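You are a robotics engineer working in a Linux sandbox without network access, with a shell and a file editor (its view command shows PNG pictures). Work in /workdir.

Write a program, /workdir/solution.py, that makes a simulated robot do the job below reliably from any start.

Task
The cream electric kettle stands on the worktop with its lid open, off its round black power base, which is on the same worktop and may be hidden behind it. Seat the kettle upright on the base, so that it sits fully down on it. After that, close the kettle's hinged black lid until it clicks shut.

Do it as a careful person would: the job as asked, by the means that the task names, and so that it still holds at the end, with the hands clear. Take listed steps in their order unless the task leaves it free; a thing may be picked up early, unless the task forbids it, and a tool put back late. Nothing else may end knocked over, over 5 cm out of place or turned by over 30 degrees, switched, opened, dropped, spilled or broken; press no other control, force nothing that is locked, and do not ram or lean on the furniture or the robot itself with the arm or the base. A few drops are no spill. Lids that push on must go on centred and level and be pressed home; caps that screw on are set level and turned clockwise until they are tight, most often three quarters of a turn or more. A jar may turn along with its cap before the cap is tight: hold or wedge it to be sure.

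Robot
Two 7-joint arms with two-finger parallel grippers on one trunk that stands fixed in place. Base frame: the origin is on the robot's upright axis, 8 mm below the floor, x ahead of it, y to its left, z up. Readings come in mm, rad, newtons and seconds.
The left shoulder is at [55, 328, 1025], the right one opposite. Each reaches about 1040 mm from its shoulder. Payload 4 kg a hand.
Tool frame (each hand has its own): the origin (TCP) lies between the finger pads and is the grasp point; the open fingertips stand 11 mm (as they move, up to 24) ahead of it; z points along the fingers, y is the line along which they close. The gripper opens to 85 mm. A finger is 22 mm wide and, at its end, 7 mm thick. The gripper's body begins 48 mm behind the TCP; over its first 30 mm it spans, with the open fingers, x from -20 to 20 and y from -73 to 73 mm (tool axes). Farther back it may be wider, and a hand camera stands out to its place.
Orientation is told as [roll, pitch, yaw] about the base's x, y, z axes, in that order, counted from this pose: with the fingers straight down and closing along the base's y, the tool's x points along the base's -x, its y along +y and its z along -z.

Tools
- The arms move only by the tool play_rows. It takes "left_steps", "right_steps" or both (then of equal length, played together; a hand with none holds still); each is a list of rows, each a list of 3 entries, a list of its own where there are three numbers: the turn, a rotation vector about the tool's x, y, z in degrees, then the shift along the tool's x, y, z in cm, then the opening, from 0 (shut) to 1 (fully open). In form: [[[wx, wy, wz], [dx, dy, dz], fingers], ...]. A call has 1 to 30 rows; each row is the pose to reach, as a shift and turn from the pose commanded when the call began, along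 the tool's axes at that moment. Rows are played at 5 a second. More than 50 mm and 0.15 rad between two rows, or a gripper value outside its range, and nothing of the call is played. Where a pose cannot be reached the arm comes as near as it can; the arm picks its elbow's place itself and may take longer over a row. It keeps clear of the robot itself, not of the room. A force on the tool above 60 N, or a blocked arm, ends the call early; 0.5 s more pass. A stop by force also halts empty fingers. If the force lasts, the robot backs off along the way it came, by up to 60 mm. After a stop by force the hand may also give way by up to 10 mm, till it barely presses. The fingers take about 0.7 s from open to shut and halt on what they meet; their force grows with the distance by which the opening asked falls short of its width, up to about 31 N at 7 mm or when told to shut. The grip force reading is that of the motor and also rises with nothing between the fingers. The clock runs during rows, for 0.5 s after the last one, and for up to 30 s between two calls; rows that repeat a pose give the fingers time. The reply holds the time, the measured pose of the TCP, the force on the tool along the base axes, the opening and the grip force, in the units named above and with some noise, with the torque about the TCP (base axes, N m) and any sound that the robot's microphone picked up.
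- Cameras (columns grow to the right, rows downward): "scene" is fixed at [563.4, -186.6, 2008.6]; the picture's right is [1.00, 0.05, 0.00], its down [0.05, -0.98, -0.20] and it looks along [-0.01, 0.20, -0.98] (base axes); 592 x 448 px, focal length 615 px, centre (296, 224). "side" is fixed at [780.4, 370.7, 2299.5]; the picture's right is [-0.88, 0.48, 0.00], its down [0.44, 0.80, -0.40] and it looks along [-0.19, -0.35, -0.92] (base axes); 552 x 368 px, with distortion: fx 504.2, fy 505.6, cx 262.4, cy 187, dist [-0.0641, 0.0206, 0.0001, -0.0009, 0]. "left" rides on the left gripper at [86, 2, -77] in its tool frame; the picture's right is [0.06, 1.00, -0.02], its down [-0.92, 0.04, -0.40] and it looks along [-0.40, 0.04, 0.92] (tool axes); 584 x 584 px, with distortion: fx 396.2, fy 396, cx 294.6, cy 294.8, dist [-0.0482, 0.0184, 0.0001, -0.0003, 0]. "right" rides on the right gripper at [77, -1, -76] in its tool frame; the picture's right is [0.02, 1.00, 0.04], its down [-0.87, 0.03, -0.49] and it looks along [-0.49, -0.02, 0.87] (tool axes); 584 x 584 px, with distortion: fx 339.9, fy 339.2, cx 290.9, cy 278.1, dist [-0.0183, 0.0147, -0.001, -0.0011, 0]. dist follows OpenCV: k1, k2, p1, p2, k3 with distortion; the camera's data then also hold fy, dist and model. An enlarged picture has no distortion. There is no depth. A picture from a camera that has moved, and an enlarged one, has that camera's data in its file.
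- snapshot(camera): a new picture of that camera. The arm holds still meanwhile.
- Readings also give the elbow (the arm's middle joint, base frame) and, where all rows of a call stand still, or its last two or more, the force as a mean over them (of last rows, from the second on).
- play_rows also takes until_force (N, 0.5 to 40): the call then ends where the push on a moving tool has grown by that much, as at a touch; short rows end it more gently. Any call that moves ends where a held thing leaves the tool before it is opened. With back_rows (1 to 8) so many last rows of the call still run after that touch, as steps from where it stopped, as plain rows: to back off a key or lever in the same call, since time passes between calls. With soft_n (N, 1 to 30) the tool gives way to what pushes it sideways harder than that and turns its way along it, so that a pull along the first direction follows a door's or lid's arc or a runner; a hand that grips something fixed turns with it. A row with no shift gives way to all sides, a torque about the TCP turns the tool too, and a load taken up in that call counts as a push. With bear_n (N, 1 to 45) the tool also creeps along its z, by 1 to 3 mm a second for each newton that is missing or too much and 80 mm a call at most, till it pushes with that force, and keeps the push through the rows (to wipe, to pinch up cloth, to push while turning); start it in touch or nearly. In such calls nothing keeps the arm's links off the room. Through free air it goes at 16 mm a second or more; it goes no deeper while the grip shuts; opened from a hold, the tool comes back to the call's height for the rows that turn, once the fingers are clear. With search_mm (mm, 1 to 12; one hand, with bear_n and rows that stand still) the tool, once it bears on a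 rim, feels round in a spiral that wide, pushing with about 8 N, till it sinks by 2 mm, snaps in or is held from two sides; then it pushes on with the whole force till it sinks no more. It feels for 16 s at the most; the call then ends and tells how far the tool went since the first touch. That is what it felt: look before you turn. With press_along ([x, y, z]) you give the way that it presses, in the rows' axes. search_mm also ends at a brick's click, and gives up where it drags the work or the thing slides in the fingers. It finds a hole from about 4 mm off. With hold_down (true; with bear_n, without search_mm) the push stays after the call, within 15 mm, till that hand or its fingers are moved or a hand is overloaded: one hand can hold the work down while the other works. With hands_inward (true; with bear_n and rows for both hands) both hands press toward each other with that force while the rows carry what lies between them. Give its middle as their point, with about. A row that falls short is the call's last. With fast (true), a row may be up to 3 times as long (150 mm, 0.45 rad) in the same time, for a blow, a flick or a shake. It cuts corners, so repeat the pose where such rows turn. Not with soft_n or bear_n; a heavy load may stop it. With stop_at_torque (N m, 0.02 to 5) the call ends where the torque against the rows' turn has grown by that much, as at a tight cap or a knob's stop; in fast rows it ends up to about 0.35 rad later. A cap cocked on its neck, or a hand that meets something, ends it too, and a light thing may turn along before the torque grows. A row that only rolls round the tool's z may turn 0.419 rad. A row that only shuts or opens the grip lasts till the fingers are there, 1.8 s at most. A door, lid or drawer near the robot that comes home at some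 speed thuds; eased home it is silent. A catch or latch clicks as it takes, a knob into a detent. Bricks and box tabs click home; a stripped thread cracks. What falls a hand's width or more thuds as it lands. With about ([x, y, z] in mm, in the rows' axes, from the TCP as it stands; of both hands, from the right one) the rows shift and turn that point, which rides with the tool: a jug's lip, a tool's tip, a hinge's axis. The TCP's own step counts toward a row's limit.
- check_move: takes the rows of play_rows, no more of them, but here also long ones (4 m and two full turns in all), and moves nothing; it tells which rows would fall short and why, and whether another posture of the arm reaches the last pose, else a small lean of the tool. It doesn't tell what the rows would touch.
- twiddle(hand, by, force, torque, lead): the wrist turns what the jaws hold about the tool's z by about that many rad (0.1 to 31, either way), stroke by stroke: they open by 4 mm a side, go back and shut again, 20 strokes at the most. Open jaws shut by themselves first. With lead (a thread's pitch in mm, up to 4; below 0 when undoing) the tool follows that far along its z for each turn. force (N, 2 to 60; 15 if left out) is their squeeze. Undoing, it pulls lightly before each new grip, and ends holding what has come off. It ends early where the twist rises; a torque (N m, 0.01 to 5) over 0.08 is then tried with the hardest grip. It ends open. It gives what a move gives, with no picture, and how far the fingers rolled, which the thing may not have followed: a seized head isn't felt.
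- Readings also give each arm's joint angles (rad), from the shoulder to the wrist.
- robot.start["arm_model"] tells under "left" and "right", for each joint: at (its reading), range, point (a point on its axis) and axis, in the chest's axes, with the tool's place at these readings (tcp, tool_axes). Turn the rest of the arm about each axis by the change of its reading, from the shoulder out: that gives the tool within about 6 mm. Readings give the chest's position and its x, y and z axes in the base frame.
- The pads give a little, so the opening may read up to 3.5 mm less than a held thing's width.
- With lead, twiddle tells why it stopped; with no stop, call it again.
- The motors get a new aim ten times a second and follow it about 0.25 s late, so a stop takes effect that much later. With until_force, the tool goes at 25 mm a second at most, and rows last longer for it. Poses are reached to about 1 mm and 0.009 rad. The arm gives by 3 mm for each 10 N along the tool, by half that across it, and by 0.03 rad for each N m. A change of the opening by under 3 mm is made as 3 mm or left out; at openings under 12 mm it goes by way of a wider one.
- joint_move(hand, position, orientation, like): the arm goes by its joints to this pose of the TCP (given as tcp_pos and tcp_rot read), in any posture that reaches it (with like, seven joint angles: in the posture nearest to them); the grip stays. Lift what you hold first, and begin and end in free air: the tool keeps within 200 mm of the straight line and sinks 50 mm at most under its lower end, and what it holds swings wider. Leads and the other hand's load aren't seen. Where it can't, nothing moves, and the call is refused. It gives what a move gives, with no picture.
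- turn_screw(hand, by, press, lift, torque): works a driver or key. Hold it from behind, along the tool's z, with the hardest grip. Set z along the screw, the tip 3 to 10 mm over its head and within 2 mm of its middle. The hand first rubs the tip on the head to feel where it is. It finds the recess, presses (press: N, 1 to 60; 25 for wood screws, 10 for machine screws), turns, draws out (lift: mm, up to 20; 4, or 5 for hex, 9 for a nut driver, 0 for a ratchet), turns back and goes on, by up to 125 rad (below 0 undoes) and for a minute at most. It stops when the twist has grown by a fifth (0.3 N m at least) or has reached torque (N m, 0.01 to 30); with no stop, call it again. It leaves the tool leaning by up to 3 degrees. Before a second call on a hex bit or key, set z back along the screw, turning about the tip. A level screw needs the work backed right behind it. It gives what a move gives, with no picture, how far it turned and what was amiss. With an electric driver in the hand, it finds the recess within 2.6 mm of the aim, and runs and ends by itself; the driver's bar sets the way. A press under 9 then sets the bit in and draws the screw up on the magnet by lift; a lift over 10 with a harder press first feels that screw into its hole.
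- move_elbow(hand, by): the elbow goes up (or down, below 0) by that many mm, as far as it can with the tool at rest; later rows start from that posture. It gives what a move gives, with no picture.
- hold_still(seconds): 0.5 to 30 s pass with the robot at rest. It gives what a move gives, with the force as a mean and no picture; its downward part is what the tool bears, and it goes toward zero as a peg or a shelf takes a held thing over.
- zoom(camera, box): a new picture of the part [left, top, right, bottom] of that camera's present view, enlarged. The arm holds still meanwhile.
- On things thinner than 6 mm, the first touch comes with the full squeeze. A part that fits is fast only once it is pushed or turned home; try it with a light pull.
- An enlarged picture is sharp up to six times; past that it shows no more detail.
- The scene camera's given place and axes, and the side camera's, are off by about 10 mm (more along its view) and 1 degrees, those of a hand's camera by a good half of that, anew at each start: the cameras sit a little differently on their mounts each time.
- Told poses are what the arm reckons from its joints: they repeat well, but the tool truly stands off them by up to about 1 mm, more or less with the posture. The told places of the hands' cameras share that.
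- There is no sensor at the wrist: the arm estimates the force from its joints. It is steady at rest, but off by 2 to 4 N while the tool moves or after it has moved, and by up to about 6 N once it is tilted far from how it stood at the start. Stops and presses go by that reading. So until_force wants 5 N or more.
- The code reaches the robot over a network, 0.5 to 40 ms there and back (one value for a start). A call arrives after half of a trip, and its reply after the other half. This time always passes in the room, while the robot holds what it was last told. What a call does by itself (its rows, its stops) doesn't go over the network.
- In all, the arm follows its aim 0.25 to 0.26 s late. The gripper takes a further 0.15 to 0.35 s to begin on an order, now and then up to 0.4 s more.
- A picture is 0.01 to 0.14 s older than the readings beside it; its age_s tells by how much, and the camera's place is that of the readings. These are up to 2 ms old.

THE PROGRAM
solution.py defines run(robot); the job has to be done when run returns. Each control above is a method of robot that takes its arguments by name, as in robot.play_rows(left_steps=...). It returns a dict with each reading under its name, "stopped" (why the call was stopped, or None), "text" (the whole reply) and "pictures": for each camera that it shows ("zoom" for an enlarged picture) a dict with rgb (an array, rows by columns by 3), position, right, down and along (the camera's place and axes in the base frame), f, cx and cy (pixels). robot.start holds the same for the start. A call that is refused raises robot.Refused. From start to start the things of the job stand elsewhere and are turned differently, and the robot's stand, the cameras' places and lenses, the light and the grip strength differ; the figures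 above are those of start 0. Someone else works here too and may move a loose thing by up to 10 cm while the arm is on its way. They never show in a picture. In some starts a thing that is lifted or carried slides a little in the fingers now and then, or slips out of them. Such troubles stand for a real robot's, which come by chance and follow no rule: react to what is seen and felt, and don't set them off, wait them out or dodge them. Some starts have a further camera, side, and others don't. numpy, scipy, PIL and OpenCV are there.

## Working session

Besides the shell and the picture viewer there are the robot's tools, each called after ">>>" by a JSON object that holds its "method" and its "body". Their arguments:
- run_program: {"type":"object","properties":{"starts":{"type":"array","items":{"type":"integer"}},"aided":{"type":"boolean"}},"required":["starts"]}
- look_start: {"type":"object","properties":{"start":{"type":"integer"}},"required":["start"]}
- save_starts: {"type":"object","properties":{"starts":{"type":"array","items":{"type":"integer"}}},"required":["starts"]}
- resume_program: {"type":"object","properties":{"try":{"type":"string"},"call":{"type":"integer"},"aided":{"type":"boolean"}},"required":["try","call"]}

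Start 0 reads:
t: 0.0
left_tcp_pos: [373.9, 335.3, 1128.9]
left_tcp_rot: [0.002, -0.002, -0.002]
left_wrist_force: [0.0, 0.0, 0.0]
left_wrist_torque: [0.0, 0.0, 0.0]
left_grip_width: 85.1
left_grip_force: 0.1
left_joint angles: [-1.892, -0.34, -1.372, 1.569, -0.333, 1.635, -2.634]
left_elbow: [96.1, 188.0, 1419.0]
right_tcp_pos: [373.9, -335.7, 1129.1]
right_tcp_rot: [0.0, 0.0, -0.003]
right_wrist_force: [0.0, 0.0, 0.0]
right_wrist_torque: [0.0, 0.0, 0.0]
right_grip_width: 85.1
right_grip_force: 0.0
right_joint angles: [1.963, -0.649, 1.114, 1.62, 0.592, 1.801, 2.344]
right_elbow: [164.0, -556.9, 1363.0]
chest position: [0.2, 0.2, 1024.8]
chest axes: [[1.0, 0.0, 0.0], [0.0, 1.0, 0.0], [0.0, 0.0, 1.0]]
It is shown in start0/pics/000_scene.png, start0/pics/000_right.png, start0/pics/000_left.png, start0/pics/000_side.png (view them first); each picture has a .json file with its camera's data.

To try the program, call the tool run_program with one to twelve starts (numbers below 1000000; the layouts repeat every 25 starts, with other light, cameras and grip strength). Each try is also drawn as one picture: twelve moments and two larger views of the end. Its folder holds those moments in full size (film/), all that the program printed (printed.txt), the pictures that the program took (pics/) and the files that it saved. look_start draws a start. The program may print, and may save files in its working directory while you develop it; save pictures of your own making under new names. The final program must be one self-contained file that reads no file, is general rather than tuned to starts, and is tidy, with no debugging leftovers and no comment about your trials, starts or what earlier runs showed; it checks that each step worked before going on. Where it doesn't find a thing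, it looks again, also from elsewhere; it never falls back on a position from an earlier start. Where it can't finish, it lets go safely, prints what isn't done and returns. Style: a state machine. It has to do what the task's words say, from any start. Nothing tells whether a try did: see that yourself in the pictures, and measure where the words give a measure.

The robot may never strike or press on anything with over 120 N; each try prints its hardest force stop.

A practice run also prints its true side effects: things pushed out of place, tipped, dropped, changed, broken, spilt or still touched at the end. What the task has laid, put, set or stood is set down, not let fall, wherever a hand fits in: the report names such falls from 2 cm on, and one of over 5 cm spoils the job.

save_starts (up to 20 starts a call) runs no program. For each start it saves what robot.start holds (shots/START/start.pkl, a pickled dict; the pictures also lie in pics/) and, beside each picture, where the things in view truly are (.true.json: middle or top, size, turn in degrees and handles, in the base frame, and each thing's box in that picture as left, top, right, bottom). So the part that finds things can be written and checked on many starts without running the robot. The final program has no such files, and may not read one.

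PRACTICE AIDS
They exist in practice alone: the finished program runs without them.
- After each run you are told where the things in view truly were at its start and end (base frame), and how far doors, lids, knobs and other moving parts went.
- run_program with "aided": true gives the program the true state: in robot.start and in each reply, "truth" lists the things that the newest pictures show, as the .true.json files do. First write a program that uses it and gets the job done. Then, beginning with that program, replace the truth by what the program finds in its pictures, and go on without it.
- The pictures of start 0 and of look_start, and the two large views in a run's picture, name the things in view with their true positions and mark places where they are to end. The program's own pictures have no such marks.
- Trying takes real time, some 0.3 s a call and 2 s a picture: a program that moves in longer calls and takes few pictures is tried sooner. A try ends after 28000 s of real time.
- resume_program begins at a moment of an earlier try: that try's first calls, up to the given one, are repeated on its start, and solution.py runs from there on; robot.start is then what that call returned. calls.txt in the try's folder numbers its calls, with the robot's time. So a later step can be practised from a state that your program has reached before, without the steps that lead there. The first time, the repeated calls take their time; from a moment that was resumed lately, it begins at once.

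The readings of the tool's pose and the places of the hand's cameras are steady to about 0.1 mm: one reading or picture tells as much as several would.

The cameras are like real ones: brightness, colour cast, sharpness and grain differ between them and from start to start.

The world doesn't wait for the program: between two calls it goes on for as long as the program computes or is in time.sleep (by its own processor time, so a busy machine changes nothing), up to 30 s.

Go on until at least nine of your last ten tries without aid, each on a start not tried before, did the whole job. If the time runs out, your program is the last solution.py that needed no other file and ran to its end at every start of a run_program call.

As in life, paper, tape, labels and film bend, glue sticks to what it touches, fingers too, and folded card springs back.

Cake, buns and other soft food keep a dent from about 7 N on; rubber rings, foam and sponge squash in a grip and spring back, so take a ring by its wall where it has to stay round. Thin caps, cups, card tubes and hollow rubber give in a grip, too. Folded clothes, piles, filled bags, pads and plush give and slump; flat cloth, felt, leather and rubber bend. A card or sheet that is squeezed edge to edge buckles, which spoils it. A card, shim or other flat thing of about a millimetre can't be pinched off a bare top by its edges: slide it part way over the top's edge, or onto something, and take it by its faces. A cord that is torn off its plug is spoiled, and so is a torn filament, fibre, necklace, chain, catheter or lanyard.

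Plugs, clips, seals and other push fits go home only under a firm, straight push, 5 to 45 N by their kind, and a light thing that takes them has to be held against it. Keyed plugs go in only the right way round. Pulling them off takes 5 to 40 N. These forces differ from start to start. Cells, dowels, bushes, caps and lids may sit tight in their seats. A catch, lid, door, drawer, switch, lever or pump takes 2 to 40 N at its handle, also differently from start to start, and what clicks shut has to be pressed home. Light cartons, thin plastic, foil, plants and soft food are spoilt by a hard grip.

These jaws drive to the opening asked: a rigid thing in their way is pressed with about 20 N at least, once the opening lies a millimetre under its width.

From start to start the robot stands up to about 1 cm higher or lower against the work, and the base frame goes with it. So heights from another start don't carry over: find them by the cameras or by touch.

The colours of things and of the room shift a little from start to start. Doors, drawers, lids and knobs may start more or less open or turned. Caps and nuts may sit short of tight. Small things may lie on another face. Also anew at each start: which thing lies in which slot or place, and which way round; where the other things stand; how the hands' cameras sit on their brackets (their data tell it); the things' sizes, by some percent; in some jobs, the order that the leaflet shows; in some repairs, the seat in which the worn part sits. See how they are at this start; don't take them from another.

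```bash
cd /workdir && ls -laR . | head -50 && for f in start0/pics/*.json; do echo $f; cat $f; echo; done; nproc; free -g; python3 -c "import cv2, scipy, numpy; print(cv2.__version__, scipy.__version__, numpy.__version__)"; pip list 2>/dev/null
```

```text
.:
total 16
drwxr-xr-x  4 agent agent 4096 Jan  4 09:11 .
drwxr-xr-x 22 root  root  4096 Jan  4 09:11 ..
drwxr-xr-x  2 agent agent 4096 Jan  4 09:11 pics
drwxr-xr-x  3 agent agent 4096 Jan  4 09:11 start0

./pics:
total 8
drwxr-xr-x 2 agent agent 4096 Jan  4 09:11 .
drwxr-xr-x 4 agent agent 4096 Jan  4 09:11 ..

./start0:
total 12
drwxr-xr-x 3 agent agent 4096 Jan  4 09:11 .
drwxr-xr-x 4 agent agent 4096 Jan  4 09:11 ..
drwxr-xr-x 2 agent agent 4096 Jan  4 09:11 pics

./start0/pics:
total 1360
drwxr-xr-x 2 agent agent   4096 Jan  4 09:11 .
drwxr-xr-x 3 agent agent   4096 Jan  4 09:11 ..
-rw-r--r-- 1 agent agent    275 Jan  1  1970 000_left.json
-rw-r--r-- 1 agent agent 396072 Jan  1  1970 000_left.png
-rw-r--r-- 1 agent agent    278 Jan  1  1970 000_right.json
-rw-r--r-- 1 agent agent 378673 Jan  1  1970 000_right.png
-rw-r--r-- 1 agent agent    196 Jan  1  1970 000_scene.json
-rw-r--r-- 1 agent agent 338601 Jan  1  1970 000_scene.png
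-rw-r--r-- 1 agent agent    274 Jan  1  1970 000_side.json
-rw-r--r-- 1 agent agent 249746 Jan  1  1970 000_side.png
start0/pics/000_left.json
{"position": [288.6, 338.5, 1206.7], "right": [-0.0559, 0.9982, 0.0221], "down": [0.9152, 0.0425, 0.4008], "along": [0.3992, 0.0426, -0.9158], "f": 396.2, "cx": 294.6, "cy": 294.8, "fy": 396.0, "dist": [-0.0482, 0.0184, 0.0001, -0.0003, 0], "model": "radial", "age_s": 0.021}
start0/pics/000_right.json
{"position": [295.8, -335.9, 1205.3], "right": [-0.0156, 0.9992, -0.0379], "down": [0.8703, 0.0323, 0.4913], "along": [0.4922, -0.0254, -0.8701], "f": 339.9, "cx": 290.9, "cy": 278.1, "fy": 339.2, "dist": [-0.0183, 0.0147, -0.001, -0.0011, 0], "model": "radial", "age_s": 0.033}
start0/pics/000_scene.json
{"position": [563.4, -186.6, 2008.6], "right": [0.9987, 0.0508, 0.0], "down": [0.0498, -0.9787, -0.1994], "along": [-0.0101, 0.1991, -0.9799], "f": 615.4, "cx": 296.0, "cy": 224.0, "age_s": 0.041}
start0/pics/000_side.json
{"position": [780.4, 370.7, 2299.5], "right": [-0.8758, 0.4827, 0.0], "down": [0.4424, 0.8027, -0.3998], "along": [-0.193, -0.3502, -0.9166], "f": 504.2, "cx": 262.4, "cy": 187.0, "fy": 505.6, "dist": [-0.0641, 0.0206, 0.0001, -0.0009, 0], "model": "radial", "age_s": 0.052}
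2
               total        used        free      shared  buff/cache   available
Mem:               3           0           3           0           0           3
Swap:              0           0           0
4.12.0 1.16.1 2.3.5
```

View /workdir/start0/pics/000_scene.png

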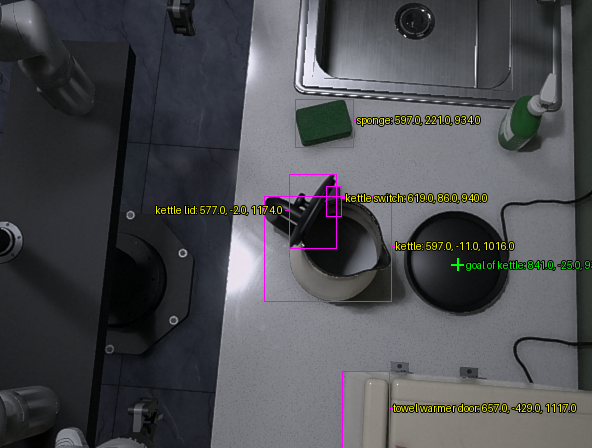

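View /workdir/start0/pics/000_right.png

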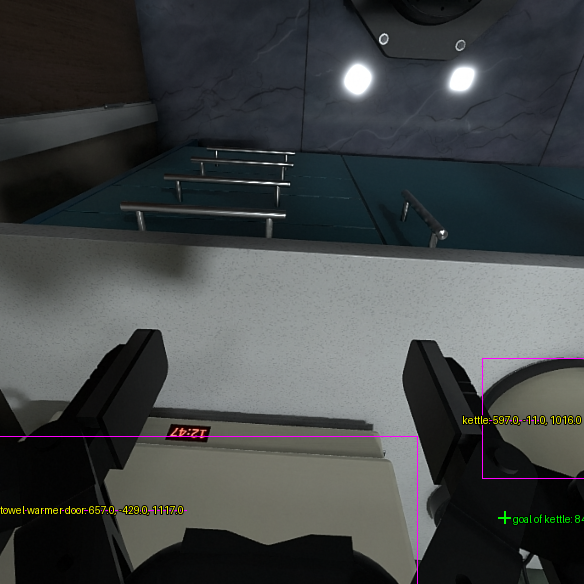

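View /workdir/start0/pics/000_left.png

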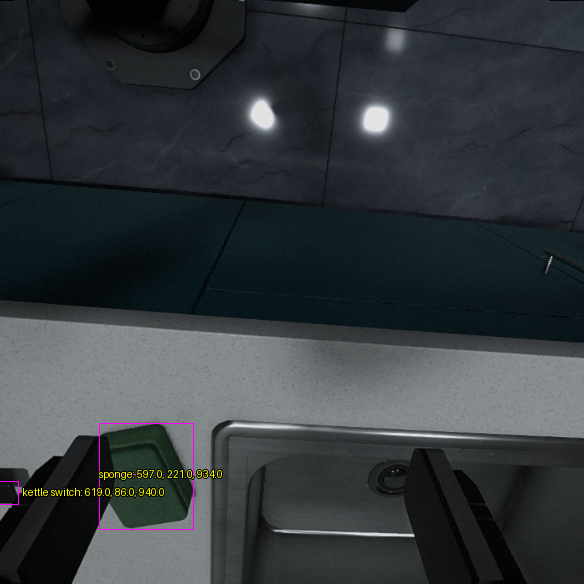

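View /workdir/start0/pics/000_side.png

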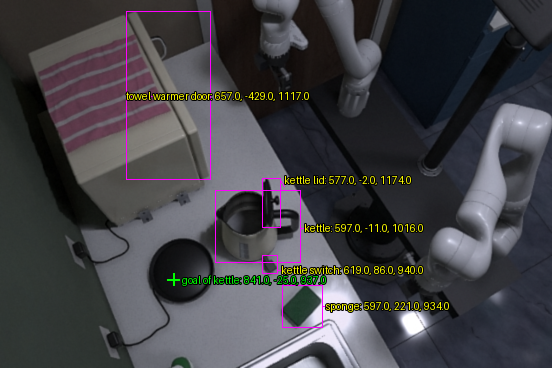

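>>> {"method": "save_starts", "body": {"starts": [0,1,2,3,4,5,6,7,8,9,10,11,12,13]}}

```text
shots/0: start.pkl, pics/000_scene.true.json, pics/000_right.true.json, pics/000_left.true.json, pics/000_side.true.json
shots/1: start.pkl, pics/000_scene.true.json, pics/000_right.true.json, pics/000_left.true.json, pics/000_side.true.json
shots/2: start.pkl, pics/000_scene.true.json, pics/000_right.true.json, pics/000_left.true.json, pics/000_side.true.json
shots/3: start.pkl, pics/000_scene.true.json, pics/000_right.true.json, pics/000_left.true.json, pics/000_side.true.json
shots/4: start.pkl, pics/000_scene.true.json, pics/000_right.true.json, pics/000_left.true.json, pics/000_side.true.json
shots/5: start.pkl, pics/000_scene.true.json, pics/000_right.true.json, pics/000_left.true.json, pics/000_side.true.json
shots/6: start.pkl, pics/000_scene.true.json, pics/000_right.true.json, pics/000_left.true.json, pics/000_side.true.json
shots/7: start.pkl, pics/000_scene.true.json, pics/000_right.true.json, pics/000_left.true.json, pics/000_side.true.json
shots/8: start.pkl, pics/000_scene.true.json, pics/000_right.true.json, pics/000_left.true.json, pics/000_side.true.json
shots/9: start.pkl, pics/000_scene.true.json, pics/000_right.true.json, pics/000_left.true.json, pics/000_side.true.json
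shots/10: start.pkl, pics/000_scene.true.json, pics/000_right.true.json, pics/000_left.true.json, pics/000_side.true.json
shots/11: start.pkl, pics/000_scene.true.json, pics/000_right.true.json, pics/000_left.true.json, pics/000_side.true.json
shots/12: start.pkl, pics/000_scene.true.json, pics/000_right.true.json, pics/000_left.true.json, pics/000_side.true.json
shots/13: start.pkl, pics/000_scene.true.json, pics/000_right.true.json, pics/000_left.true.json, pics/000_side.true.json
```

```bash
cd /workdir && ls shots/0 shots/0/pics; cat shots/0/pics/000_scene.true.json; echo; cat shots/1/pics/000_scene.true.json; echo; python3 -c "
import pickle
d=pickle.load(open('shots/0/start.pkl','rb'))
for k,v in d.items():
    if k=='pictures':
        for c,p in v.items(): print(c,{a:(b.shape if hasattr(b,'shape') and a=='rgb' else b) for a,b in p.items()})
    else: print(k,repr(v))
"
python3 -c "
from PIL import Image
ims=[Image.open(f'/workdir/shots/{i}/pics/000_scene.png') for i in range(12)]
print([i.size for i in ims])
W=Image.new('RGB',(640*3,480*4))
for i,m in enumerate(ims): W.paste(m,(640*(i%3),480*(i//3)))
W.save('/workdir/pics/m.png')
"
```

```text
shots/0:
pics
start.pkl

shots/0/pics:
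000_left.json
000_left.png
000_left.true.json
000_right.json
000_right.png
000_right.true.json
000_scene.json
000_scene.png
000_scene.true.json
000_side.json
000_side.png
000_side.true.json
{"time_s": 0.0, "things": [{"name": "kettle", "centre": [597.0, -11.0, 1016.0], "size": [219.0, 156.0, 196.0], "yaw": 153.0, "tilt": 0, "foot_top_z": [918.0, 1114.0], "handles": [[514.0, 31.0, 1031.0]], "box": [264, 196, 391, 301]}, {"name": "kettle base", "top": [841.0, -25.0, 935.0], "size": [20.0, 20.0], "yaw": -2.0}, {"name": "kettle lid", "centre": [577.0, -2.0, 1174.0], "handles": [[559.0, 9.0, 1194.0]], "moves": "turns", "axis": [-0.45, -0.89, 0.0], "pivot": [570.0, 3.0, 1117.0], "now": 82.0, "shut_open": [0.0, 82.0], "box": [289, 174, 336, 248]}, {"name": "towel warmer door", "centre": [657.0, -429.0, 1117.0], "handles": [[598.0, -601.0, 1118.0]], "moves": "turns", "axis": [0.0, 0.0, -1.0], "pivot": [648.0, -219.0, 1088.0], "now": 0.0, "shut_open": [0.0, 110.0], "box": [342, 371, 389, 448]}, {"name": "sponge", "centre": [597.0, 221.0, 934.0], "corners": [[632.0, 262.0, 921.0], [546.0, 237.0, 921.0], [563.0, 180.0, 921.0], [649.0, 205.0, 947.0]], "top_z": 950.0, "box": [295, 99, 353, 147]}, {"name": "kettle switch", "centre": [619.0, 86.0, 940.0], "handles": [[619.0, 91.0, 944.0]], "moves": "turns", "axis": [-1.0, -0.05, 0.0], "pivot": [621.0, 47.0, 940.0], "now": 0.0, "shut_open": [0.0, 14.0], "box": [326, 186, 341, 216]}]}
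{"time_s": 0.0, "things": [{"name": "kettle", "centre": [575.0, -102.0, 1016.0], "size": [219.0, 156.0, 196.0], "yaw": -10.0, "tilt": 0, "foot_top_z": [918.0, 1114.0], "handles": [[667.0, -119.0, 1031.0]], "box": [273, 241, 390, 381]}, {"name": "kettle base", "top": [828.0, -154.0, 935.0], "size": [20.0, 20.0], "yaw": -7.0}, {"name": "kettle lid", "centre": [597.0, -105.0, 1174.0], "handles": [[618.0, -110.0, 1194.0]], "moves": "turns", "axis": [0.18, 0.98, 0.0], "pivot": [605.0, -107.0, 1117.0], "now": 82.0, "shut_open": [0.0, 82.0], "box": [326, 200, 385, 270]}, {"name": "kettle switch", "centre": [581.0, -201.0, 940.0], "handles": [[583.0, -206.0, 944.0]], "moves": "turns", "axis": [0.94, 0.33, 0.0], "pivot": [568.0, -164.0, 940.0], "now": 0.0, "shut_open": [0.0, 14.0], "box": [364, 347, 384, 364]}, {"name": "towel warmer door", "centre": [610.0, -541.0, 1117.0], "handles": [[537.0, -707.0, 1118.0]], "moves": "turns", "axis": [0.0, 0.0, -1.0], "pivot": [620.0, -331.0, 1088.0], "now": 0.0, "shut_open": [0.0, 110.0], "box": [487, 279, 592, 448]}, {"name": "sponge", "centre": [577.0, 108.0, 934.0], "corners": [[624.0, 133.0, 921.0], [535.0, 143.0, 921.0], [529.0, 84.0, 921.0], [618.0, 74.0, 947.0]], "top_z": 950.0, "box": [214, 228, 274, 285]}]}
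stopped None
text 't: 0.0\nleft_tcp_pos: [373.9, 335.3, 1128.9]\nleft_tcp_rot: [0.002, -0.002, -0.002]\nleft_wrist_force: [0.0, 0.0, 0.0]\nleft_wrist_torque: [0.0, 0.0, 0.0]\nleft_grip_width: 85.1\nleft_grip_force: 0.1\nleft_joint angles: [-1.892, -0.34, -1.372, 1.569, -0.333, 1.635, -2.634]\nleft_elbow: [96.1, 188.0, 1419.0]\nright_tcp_pos: [373.9, -335.7, 1129.1]\nright_tcp_rot: [0.0, 0.0, -0.003]\nright_wrist_force: [0.0, 0.0, 0.0]\nright_wrist_torque: [0.0, 0.0, 0.0]\nright_grip_width: 85.1\nright_grip_force: 0.0\nright_joint angles: [1.963, -0.649, 1.114, 1.62, 0.592, 1.801, 2.344]\nright_elbow: [164.0, -556.9, 1363.0]\nchest position: [0.2, 0.2, 1024.8]\nchest axes: [[1.0, 0.0, 0.0], [0.0, 1.0, 0.0], [0.0, 0.0, 1.0]]'
t 0.0
left_tcp_pos [373.9, 335.3, 1128.9]
left_tcp_rot [0.002, -0.002, -0.002]
left_wrist_force [0.0, 0.0, 0.0]
left_wrist_torque [0.0, 0.0, 0.0]
left_grip_width 85.1
left_grip_force 0.1
left_joint angles [-1.892, -0.34, -1.372, 1.569, -0.333, 1.635, -2.634]
left_elbow [96.1, 188.0, 1419.0]
right_tcp_pos [373.9, -335.7, 1129.1]
right_tcp_rot [0.0, 0.0, -0.003]
right_wrist_force [0.0, 0.0, 0.0]
right_wrist_torque [0.0, 0.0, 0.0]
right_grip_width 85.1
right_grip_force 0.0
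right_joint angles [1.963, -0.649, 1.114, 1.62, 0.592, 1.801, 2.344]
right_elbow [164.0, -556.9, 1363.0]
chest position [0.2, 0.2, 1024.8]
chest axes [[1.0, 0.0, 0.0], [0.0, 1.0, 0.0], [0.0, 0.0, 1.0]]
scene {'position': array([ 563.4, -186.6, 2008.6]), 'right': array([0.9987, 0.0508, 0.    ]), 'down': array([ 0.0498, -0.9787, -0.1994]), 'along': array([-0.0101,  0.1991, -0.9799]), 'f': 615.4, 'cx': 296.0, 'cy': 224.0, 'age_s': 0.041, 'rgb': (448, 592, 3)}
right {'position': array([ 295.8, -335.9, 1205.3]), 'right': array([-0.0156,  0.9992, -0.0379]), 'down': array([0.8703, 0.0323, 0.4913]), 'along': array([ 0.4922, -0.0254, -0.8701]), 'f': 339.9, 'cx': 290.9, 'cy': 278.1, 'fy': 339.2, 'dist': array([-0.0183,  0.0147, -0.001 , -0.0011,  0.    ]), 'model': 'radial', 'age_s': 0.033, 'rgb': (584, 584, 3)}
left {'position': array([ 288.6,  338.5, 1206.7]), 'right': array([-0.0559,  0.9982,  0.0221]), 'down': array([0.9152, 0.0425, 0.4008]), 'along': array([ 0.3992,  0.0426, -0.9158]), 'f': 396.2, 'cx': 294.6, 'cy': 294.8, 'fy': 396.0, 'dist': array([-0.0482,  0.0184,  0.0001, -0.0003,  0.    ]), 'model': 'radial', 'age_s': 0.021, 'rgb': (584, 584, 3)}
side {'position': array([ 780.4,  370.7, 2299.5]), 'right': array([-0.8758,  0.4827,  0.    ]), 'down': array([ 0.4424,  0.8027, -0.3998]), 'along': array([-0.193 , -0.3502, -0.9166]), 'f': 504.2, 'cx': 262.4, 'cy': 187.0, 'fy': 505.6, 'dist': array([-0.0641,  0.0206,  0.0001, -0.0009,  0.    ]), 'model': 'radial', 'age_s': 0.052, 'rgb': (368, 552, 3)}
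arm_model {'left': {'at': [-1.89141, -0.34034, -1.37253, 1.56888, -0.33283, 1.63607, -2.63283], 'range': [[-3.05433, 3.05433], [-2.19911, 2.19911], [-3.05433, 3.05433], [0.03491, 2.53073], [-3.05433, 3.05433], [-2.04204, 2.04204], [-3.05433, 3.05433]], 'point': [[60.0, 330.0, -128.4], [54.9, 328.3, 0.0], [71.0, 259.7, 198.3], [96.2, 187.8, 394.5], [281.0, 283.6, 406.5], [373.5, 334.8, 413.7], [373.8, 335.0, 246.3]], 'axis': [[0.0, 0.0, -1.0], [-0.949, -0.3151, 0.0], [0.1052, -0.3168, 0.9426], [-0.4781, 0.815, 0.3273], [0.8722, 0.4845, 0.0676], [-0.4857, 0.8741, 0.0013], [0.0014, 0.0023, -1.0]], 'slides': [False, False, False, False, False, False, False], 'tcp': [374.0, 335.3, 104.2], 'tool_axes': [[-1.0, 0.0016, -0.0014], [0.0016, 1.0, 0.0023], [0.0014, 0.0023, -1.0]]}, 'right': {'at': [1.9635, -0.64944, 1.11282, 1.61932, 0.59149, 1.80101, 2.34433], 'range': [[-3.05433, 3.05433], [-2.19911, 2.19911], [-3.05433, 3.05433], [0.03491, 2.53073], [-3.05433, 3.05433], [-2.04204, 2.04204], [-3.05433, 3.05433]], 'point': [[60.0, -330.0, -128.4], [65.0, -327.9, 0.0], [119.5, -443.1, 167.5], [163.9, -557.5, 338.5], [301.7, -409.5, 389.6], [373.8, -335.8, 413.8], [373.8, -335.7, 246.4]], 'axis': [[0.0, 0.0, 1.0], [-0.9239, -0.3827, 0.0], [-0.2314, 0.5588, -0.7964], [-0.6818, 0.4908, 0.5425], [-0.682, -0.6948, -0.2285], [-0.7136, 0.7006, -0.0004], [-0.0005, 0.0001, 1.0]], 'slides': [False, False, False, False, False, False, False], 'tcp': [373.8, -335.7, 104.3], 'tool_axes': [[-1.0, 0.0027, -0.0005], [0.0027, 1.0, -0.0001], [0.0005, -0.0001, -1.0]]}}
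[(592, 448), (592, 448), (592, 448), (592, 448), (592, 448), (592, 448), (592, 448), (592, 448), (592, 448), (592, 448), (592, 448), (592, 448)]
```

View /workdir/pics/m.png

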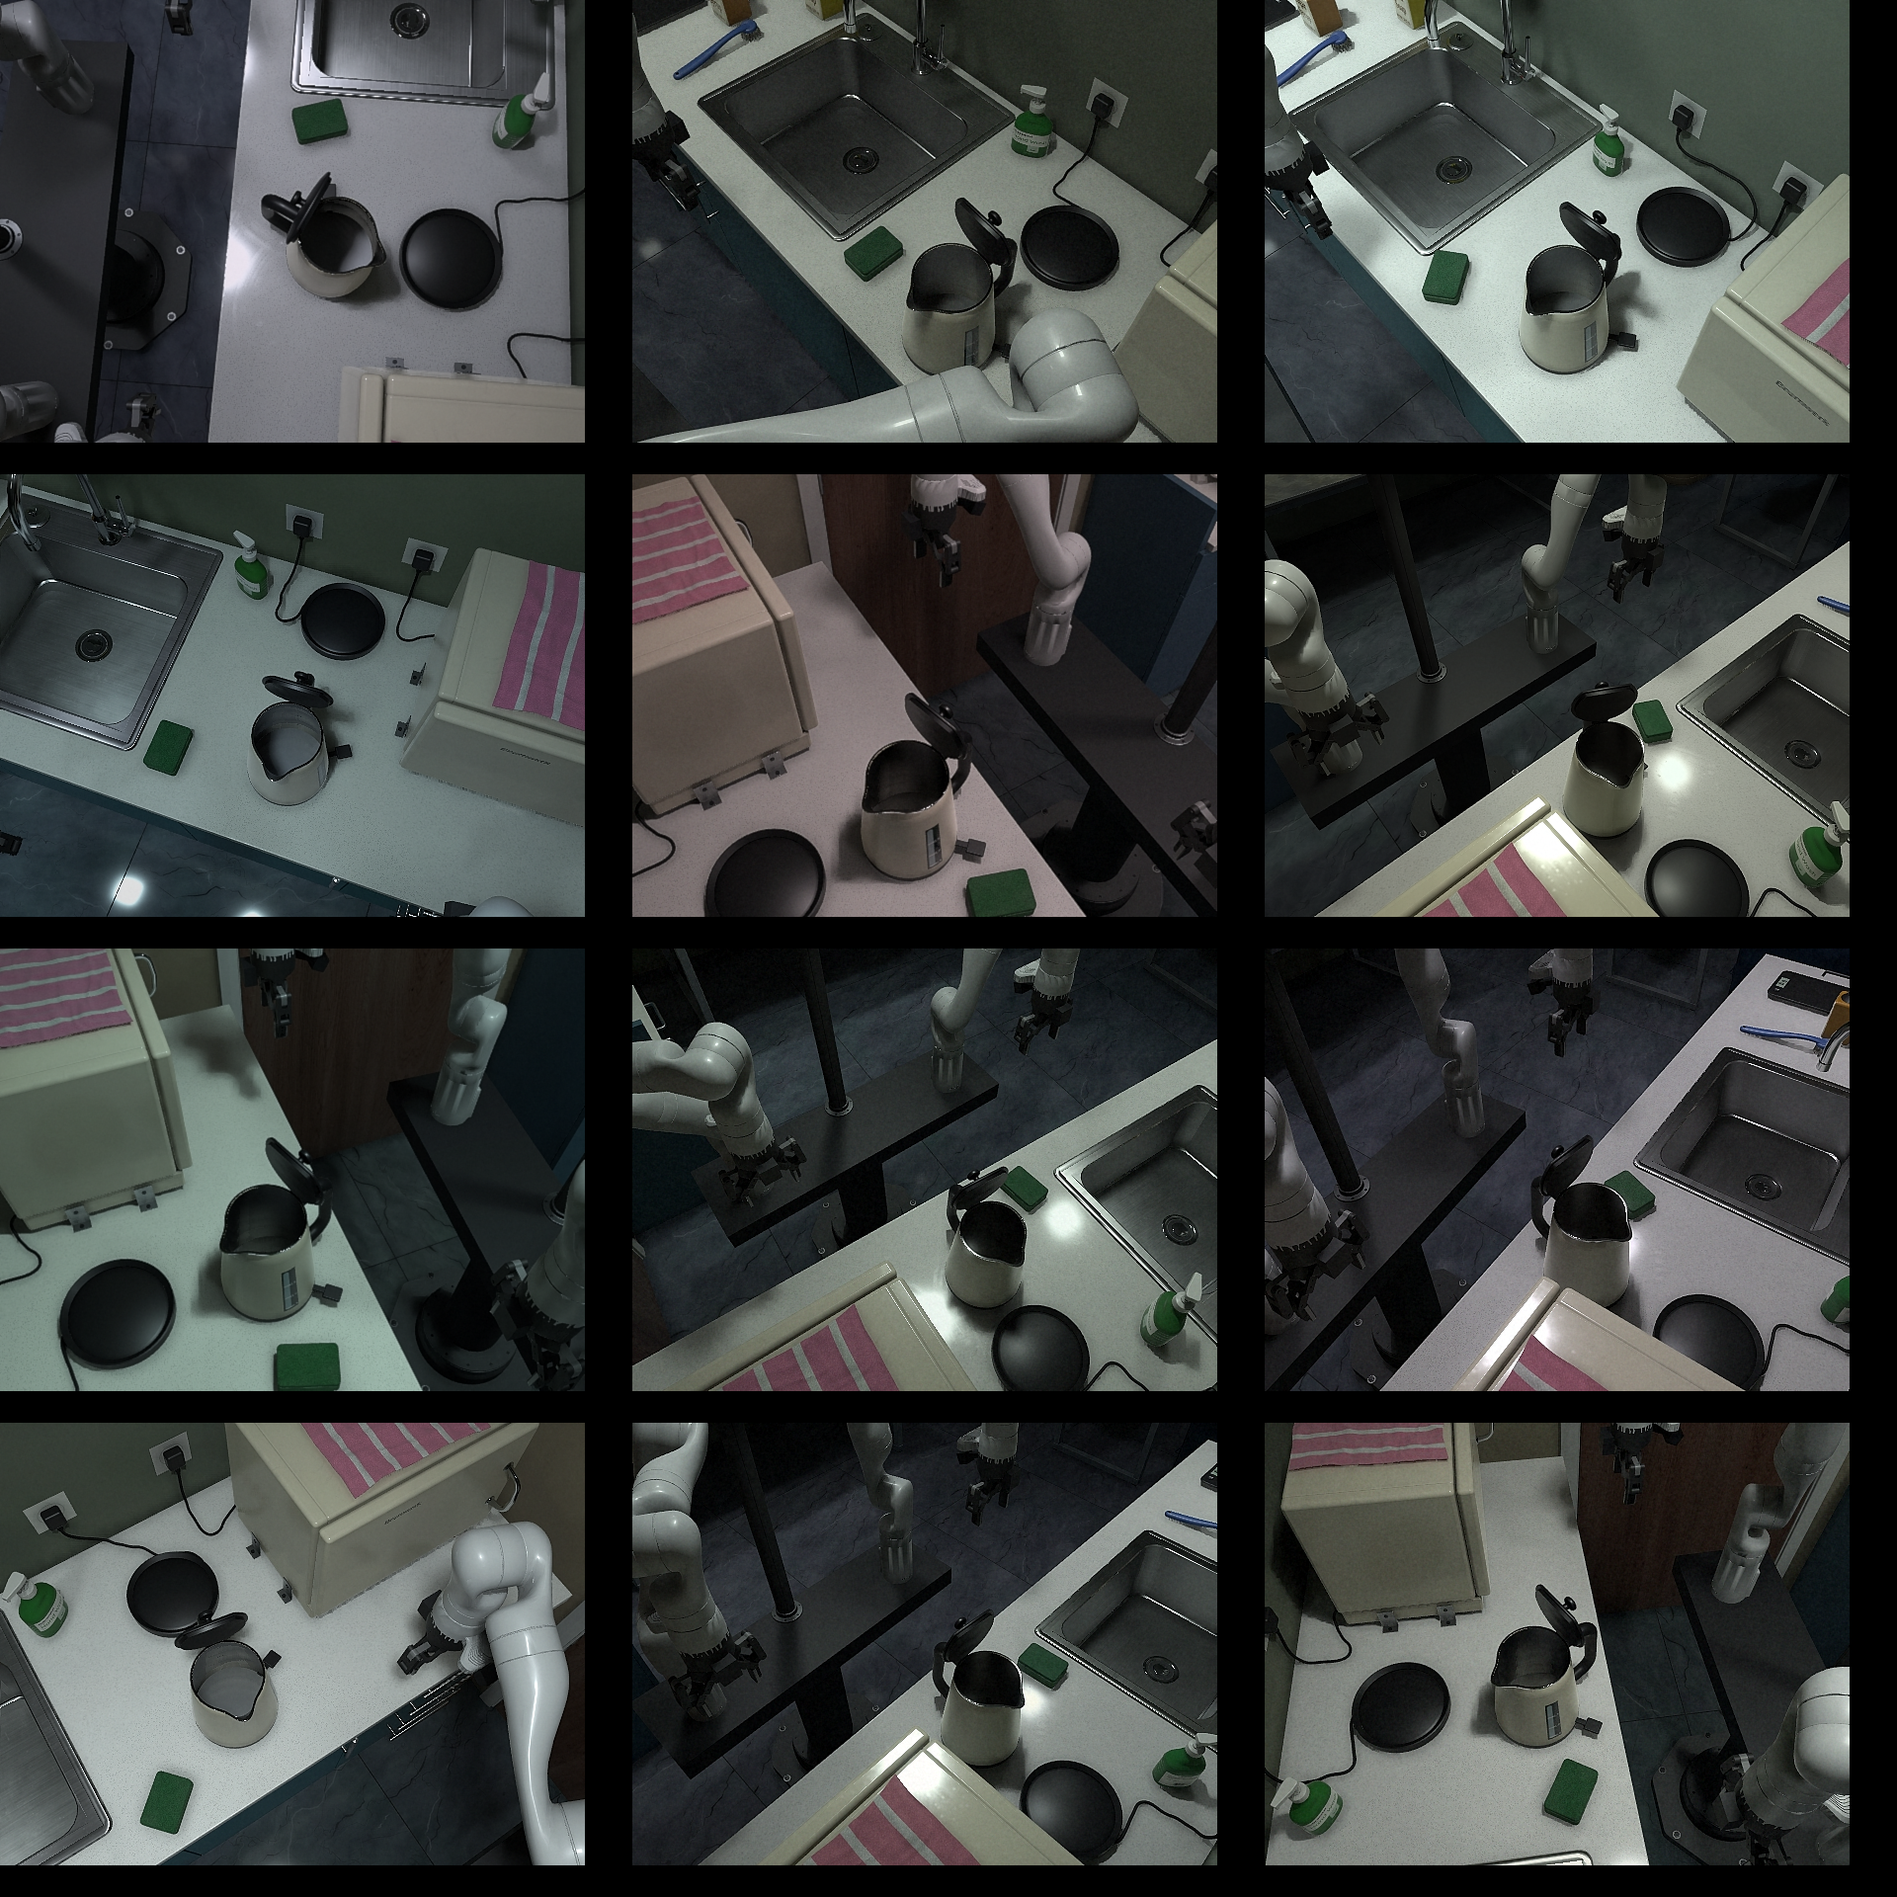

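```bash
cd /workdir && python3 -c "
import json,pickle
for i in range(14):
    T={}
    for c in ['scene','side','left','right']:
        try:
            for t in json.load(open(f'shots/{i}/pics/000_{c}.true.json'))['things']: T.setdefault(t['name'],t)
        except Exception as e: pass
    d=pickle.load(open(f'shots/{i}/start.pkl','rb'))
    k=T['kettle'];b=T['kettle base'];l=T['kettle lid']
    print(i,k['centre'],k['size'],k['yaw'],k['foot_top_z'],k['handles'],'| base',b['top'],b['yaw'],'| lid',l['now'],l['pivot'],'| tw',T.get('towel warmer door',{}).get('pivot'),'sp',T.get('sponge',{}).get('centre'), d['left_tcp_pos'],d['right_tcp_pos'], [n for n in T if n not in ('kettle','kettle base','kettle lid','towel warmer door','sponge','kettle switch')])
    print('    ', d['scene']['position'], d['scene']['f'], d['side']['position'] if 'side' in d else None, d['left']['f'], d['left']['rgb'].shape, d['right']['f'], d['left']['position'], d['left']['along'], d['right']['along'], 'pictures' in d)
"
python3 -c "
from PIL import Image
ims=[Image.open(f'/workdir/shots/{i}/pics/000_side.png') for i in range(12)]
print([i.size for i in ims])
W=Image.new('RGB',(640*3,480*4))
for i,m in enumerate(ims): W.paste(m,(640*(i%3),480*(i//3)))
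W.save('/workdir/pics/m.png')
"
```

```text
0 [597.0, -11.0, 1016.0] [219.0, 156.0, 196.0] 153.0 [918.0, 1114.0] [[514.0, 31.0, 1031.0]] | base [841.0, -25.0, 935.0] -2.0 | lid 82.0 [570.0, 3.0, 1117.0] | tw [648.0, -219.0, 1088.0] sp [597.0, 221.0, 934.0] [373.9, 335.3, 1128.9] [373.9, -335.7, 1129.1] []
[(552, 368), (552, 368), (552, 368), (552, 368), (552, 368), (552, 368), (552, 368), (552, 368), (552, 368), (552, 368), (552, 368), (552, 368)]Traceback (most recent call last):
  File "<string>", line 12, in <module>
    print('    ', d['scene']['position'], d['scene']['f'], d['side']['position'] if 'side' in d else None, d['left']['f'], d['left']['rgb'].shape, d['right']['f'], d['left']['position'], d['left']['along'], d['right']['along'], 'pictures' in d)
                  ~^^^^^^^^^
KeyError: 'scene'
```

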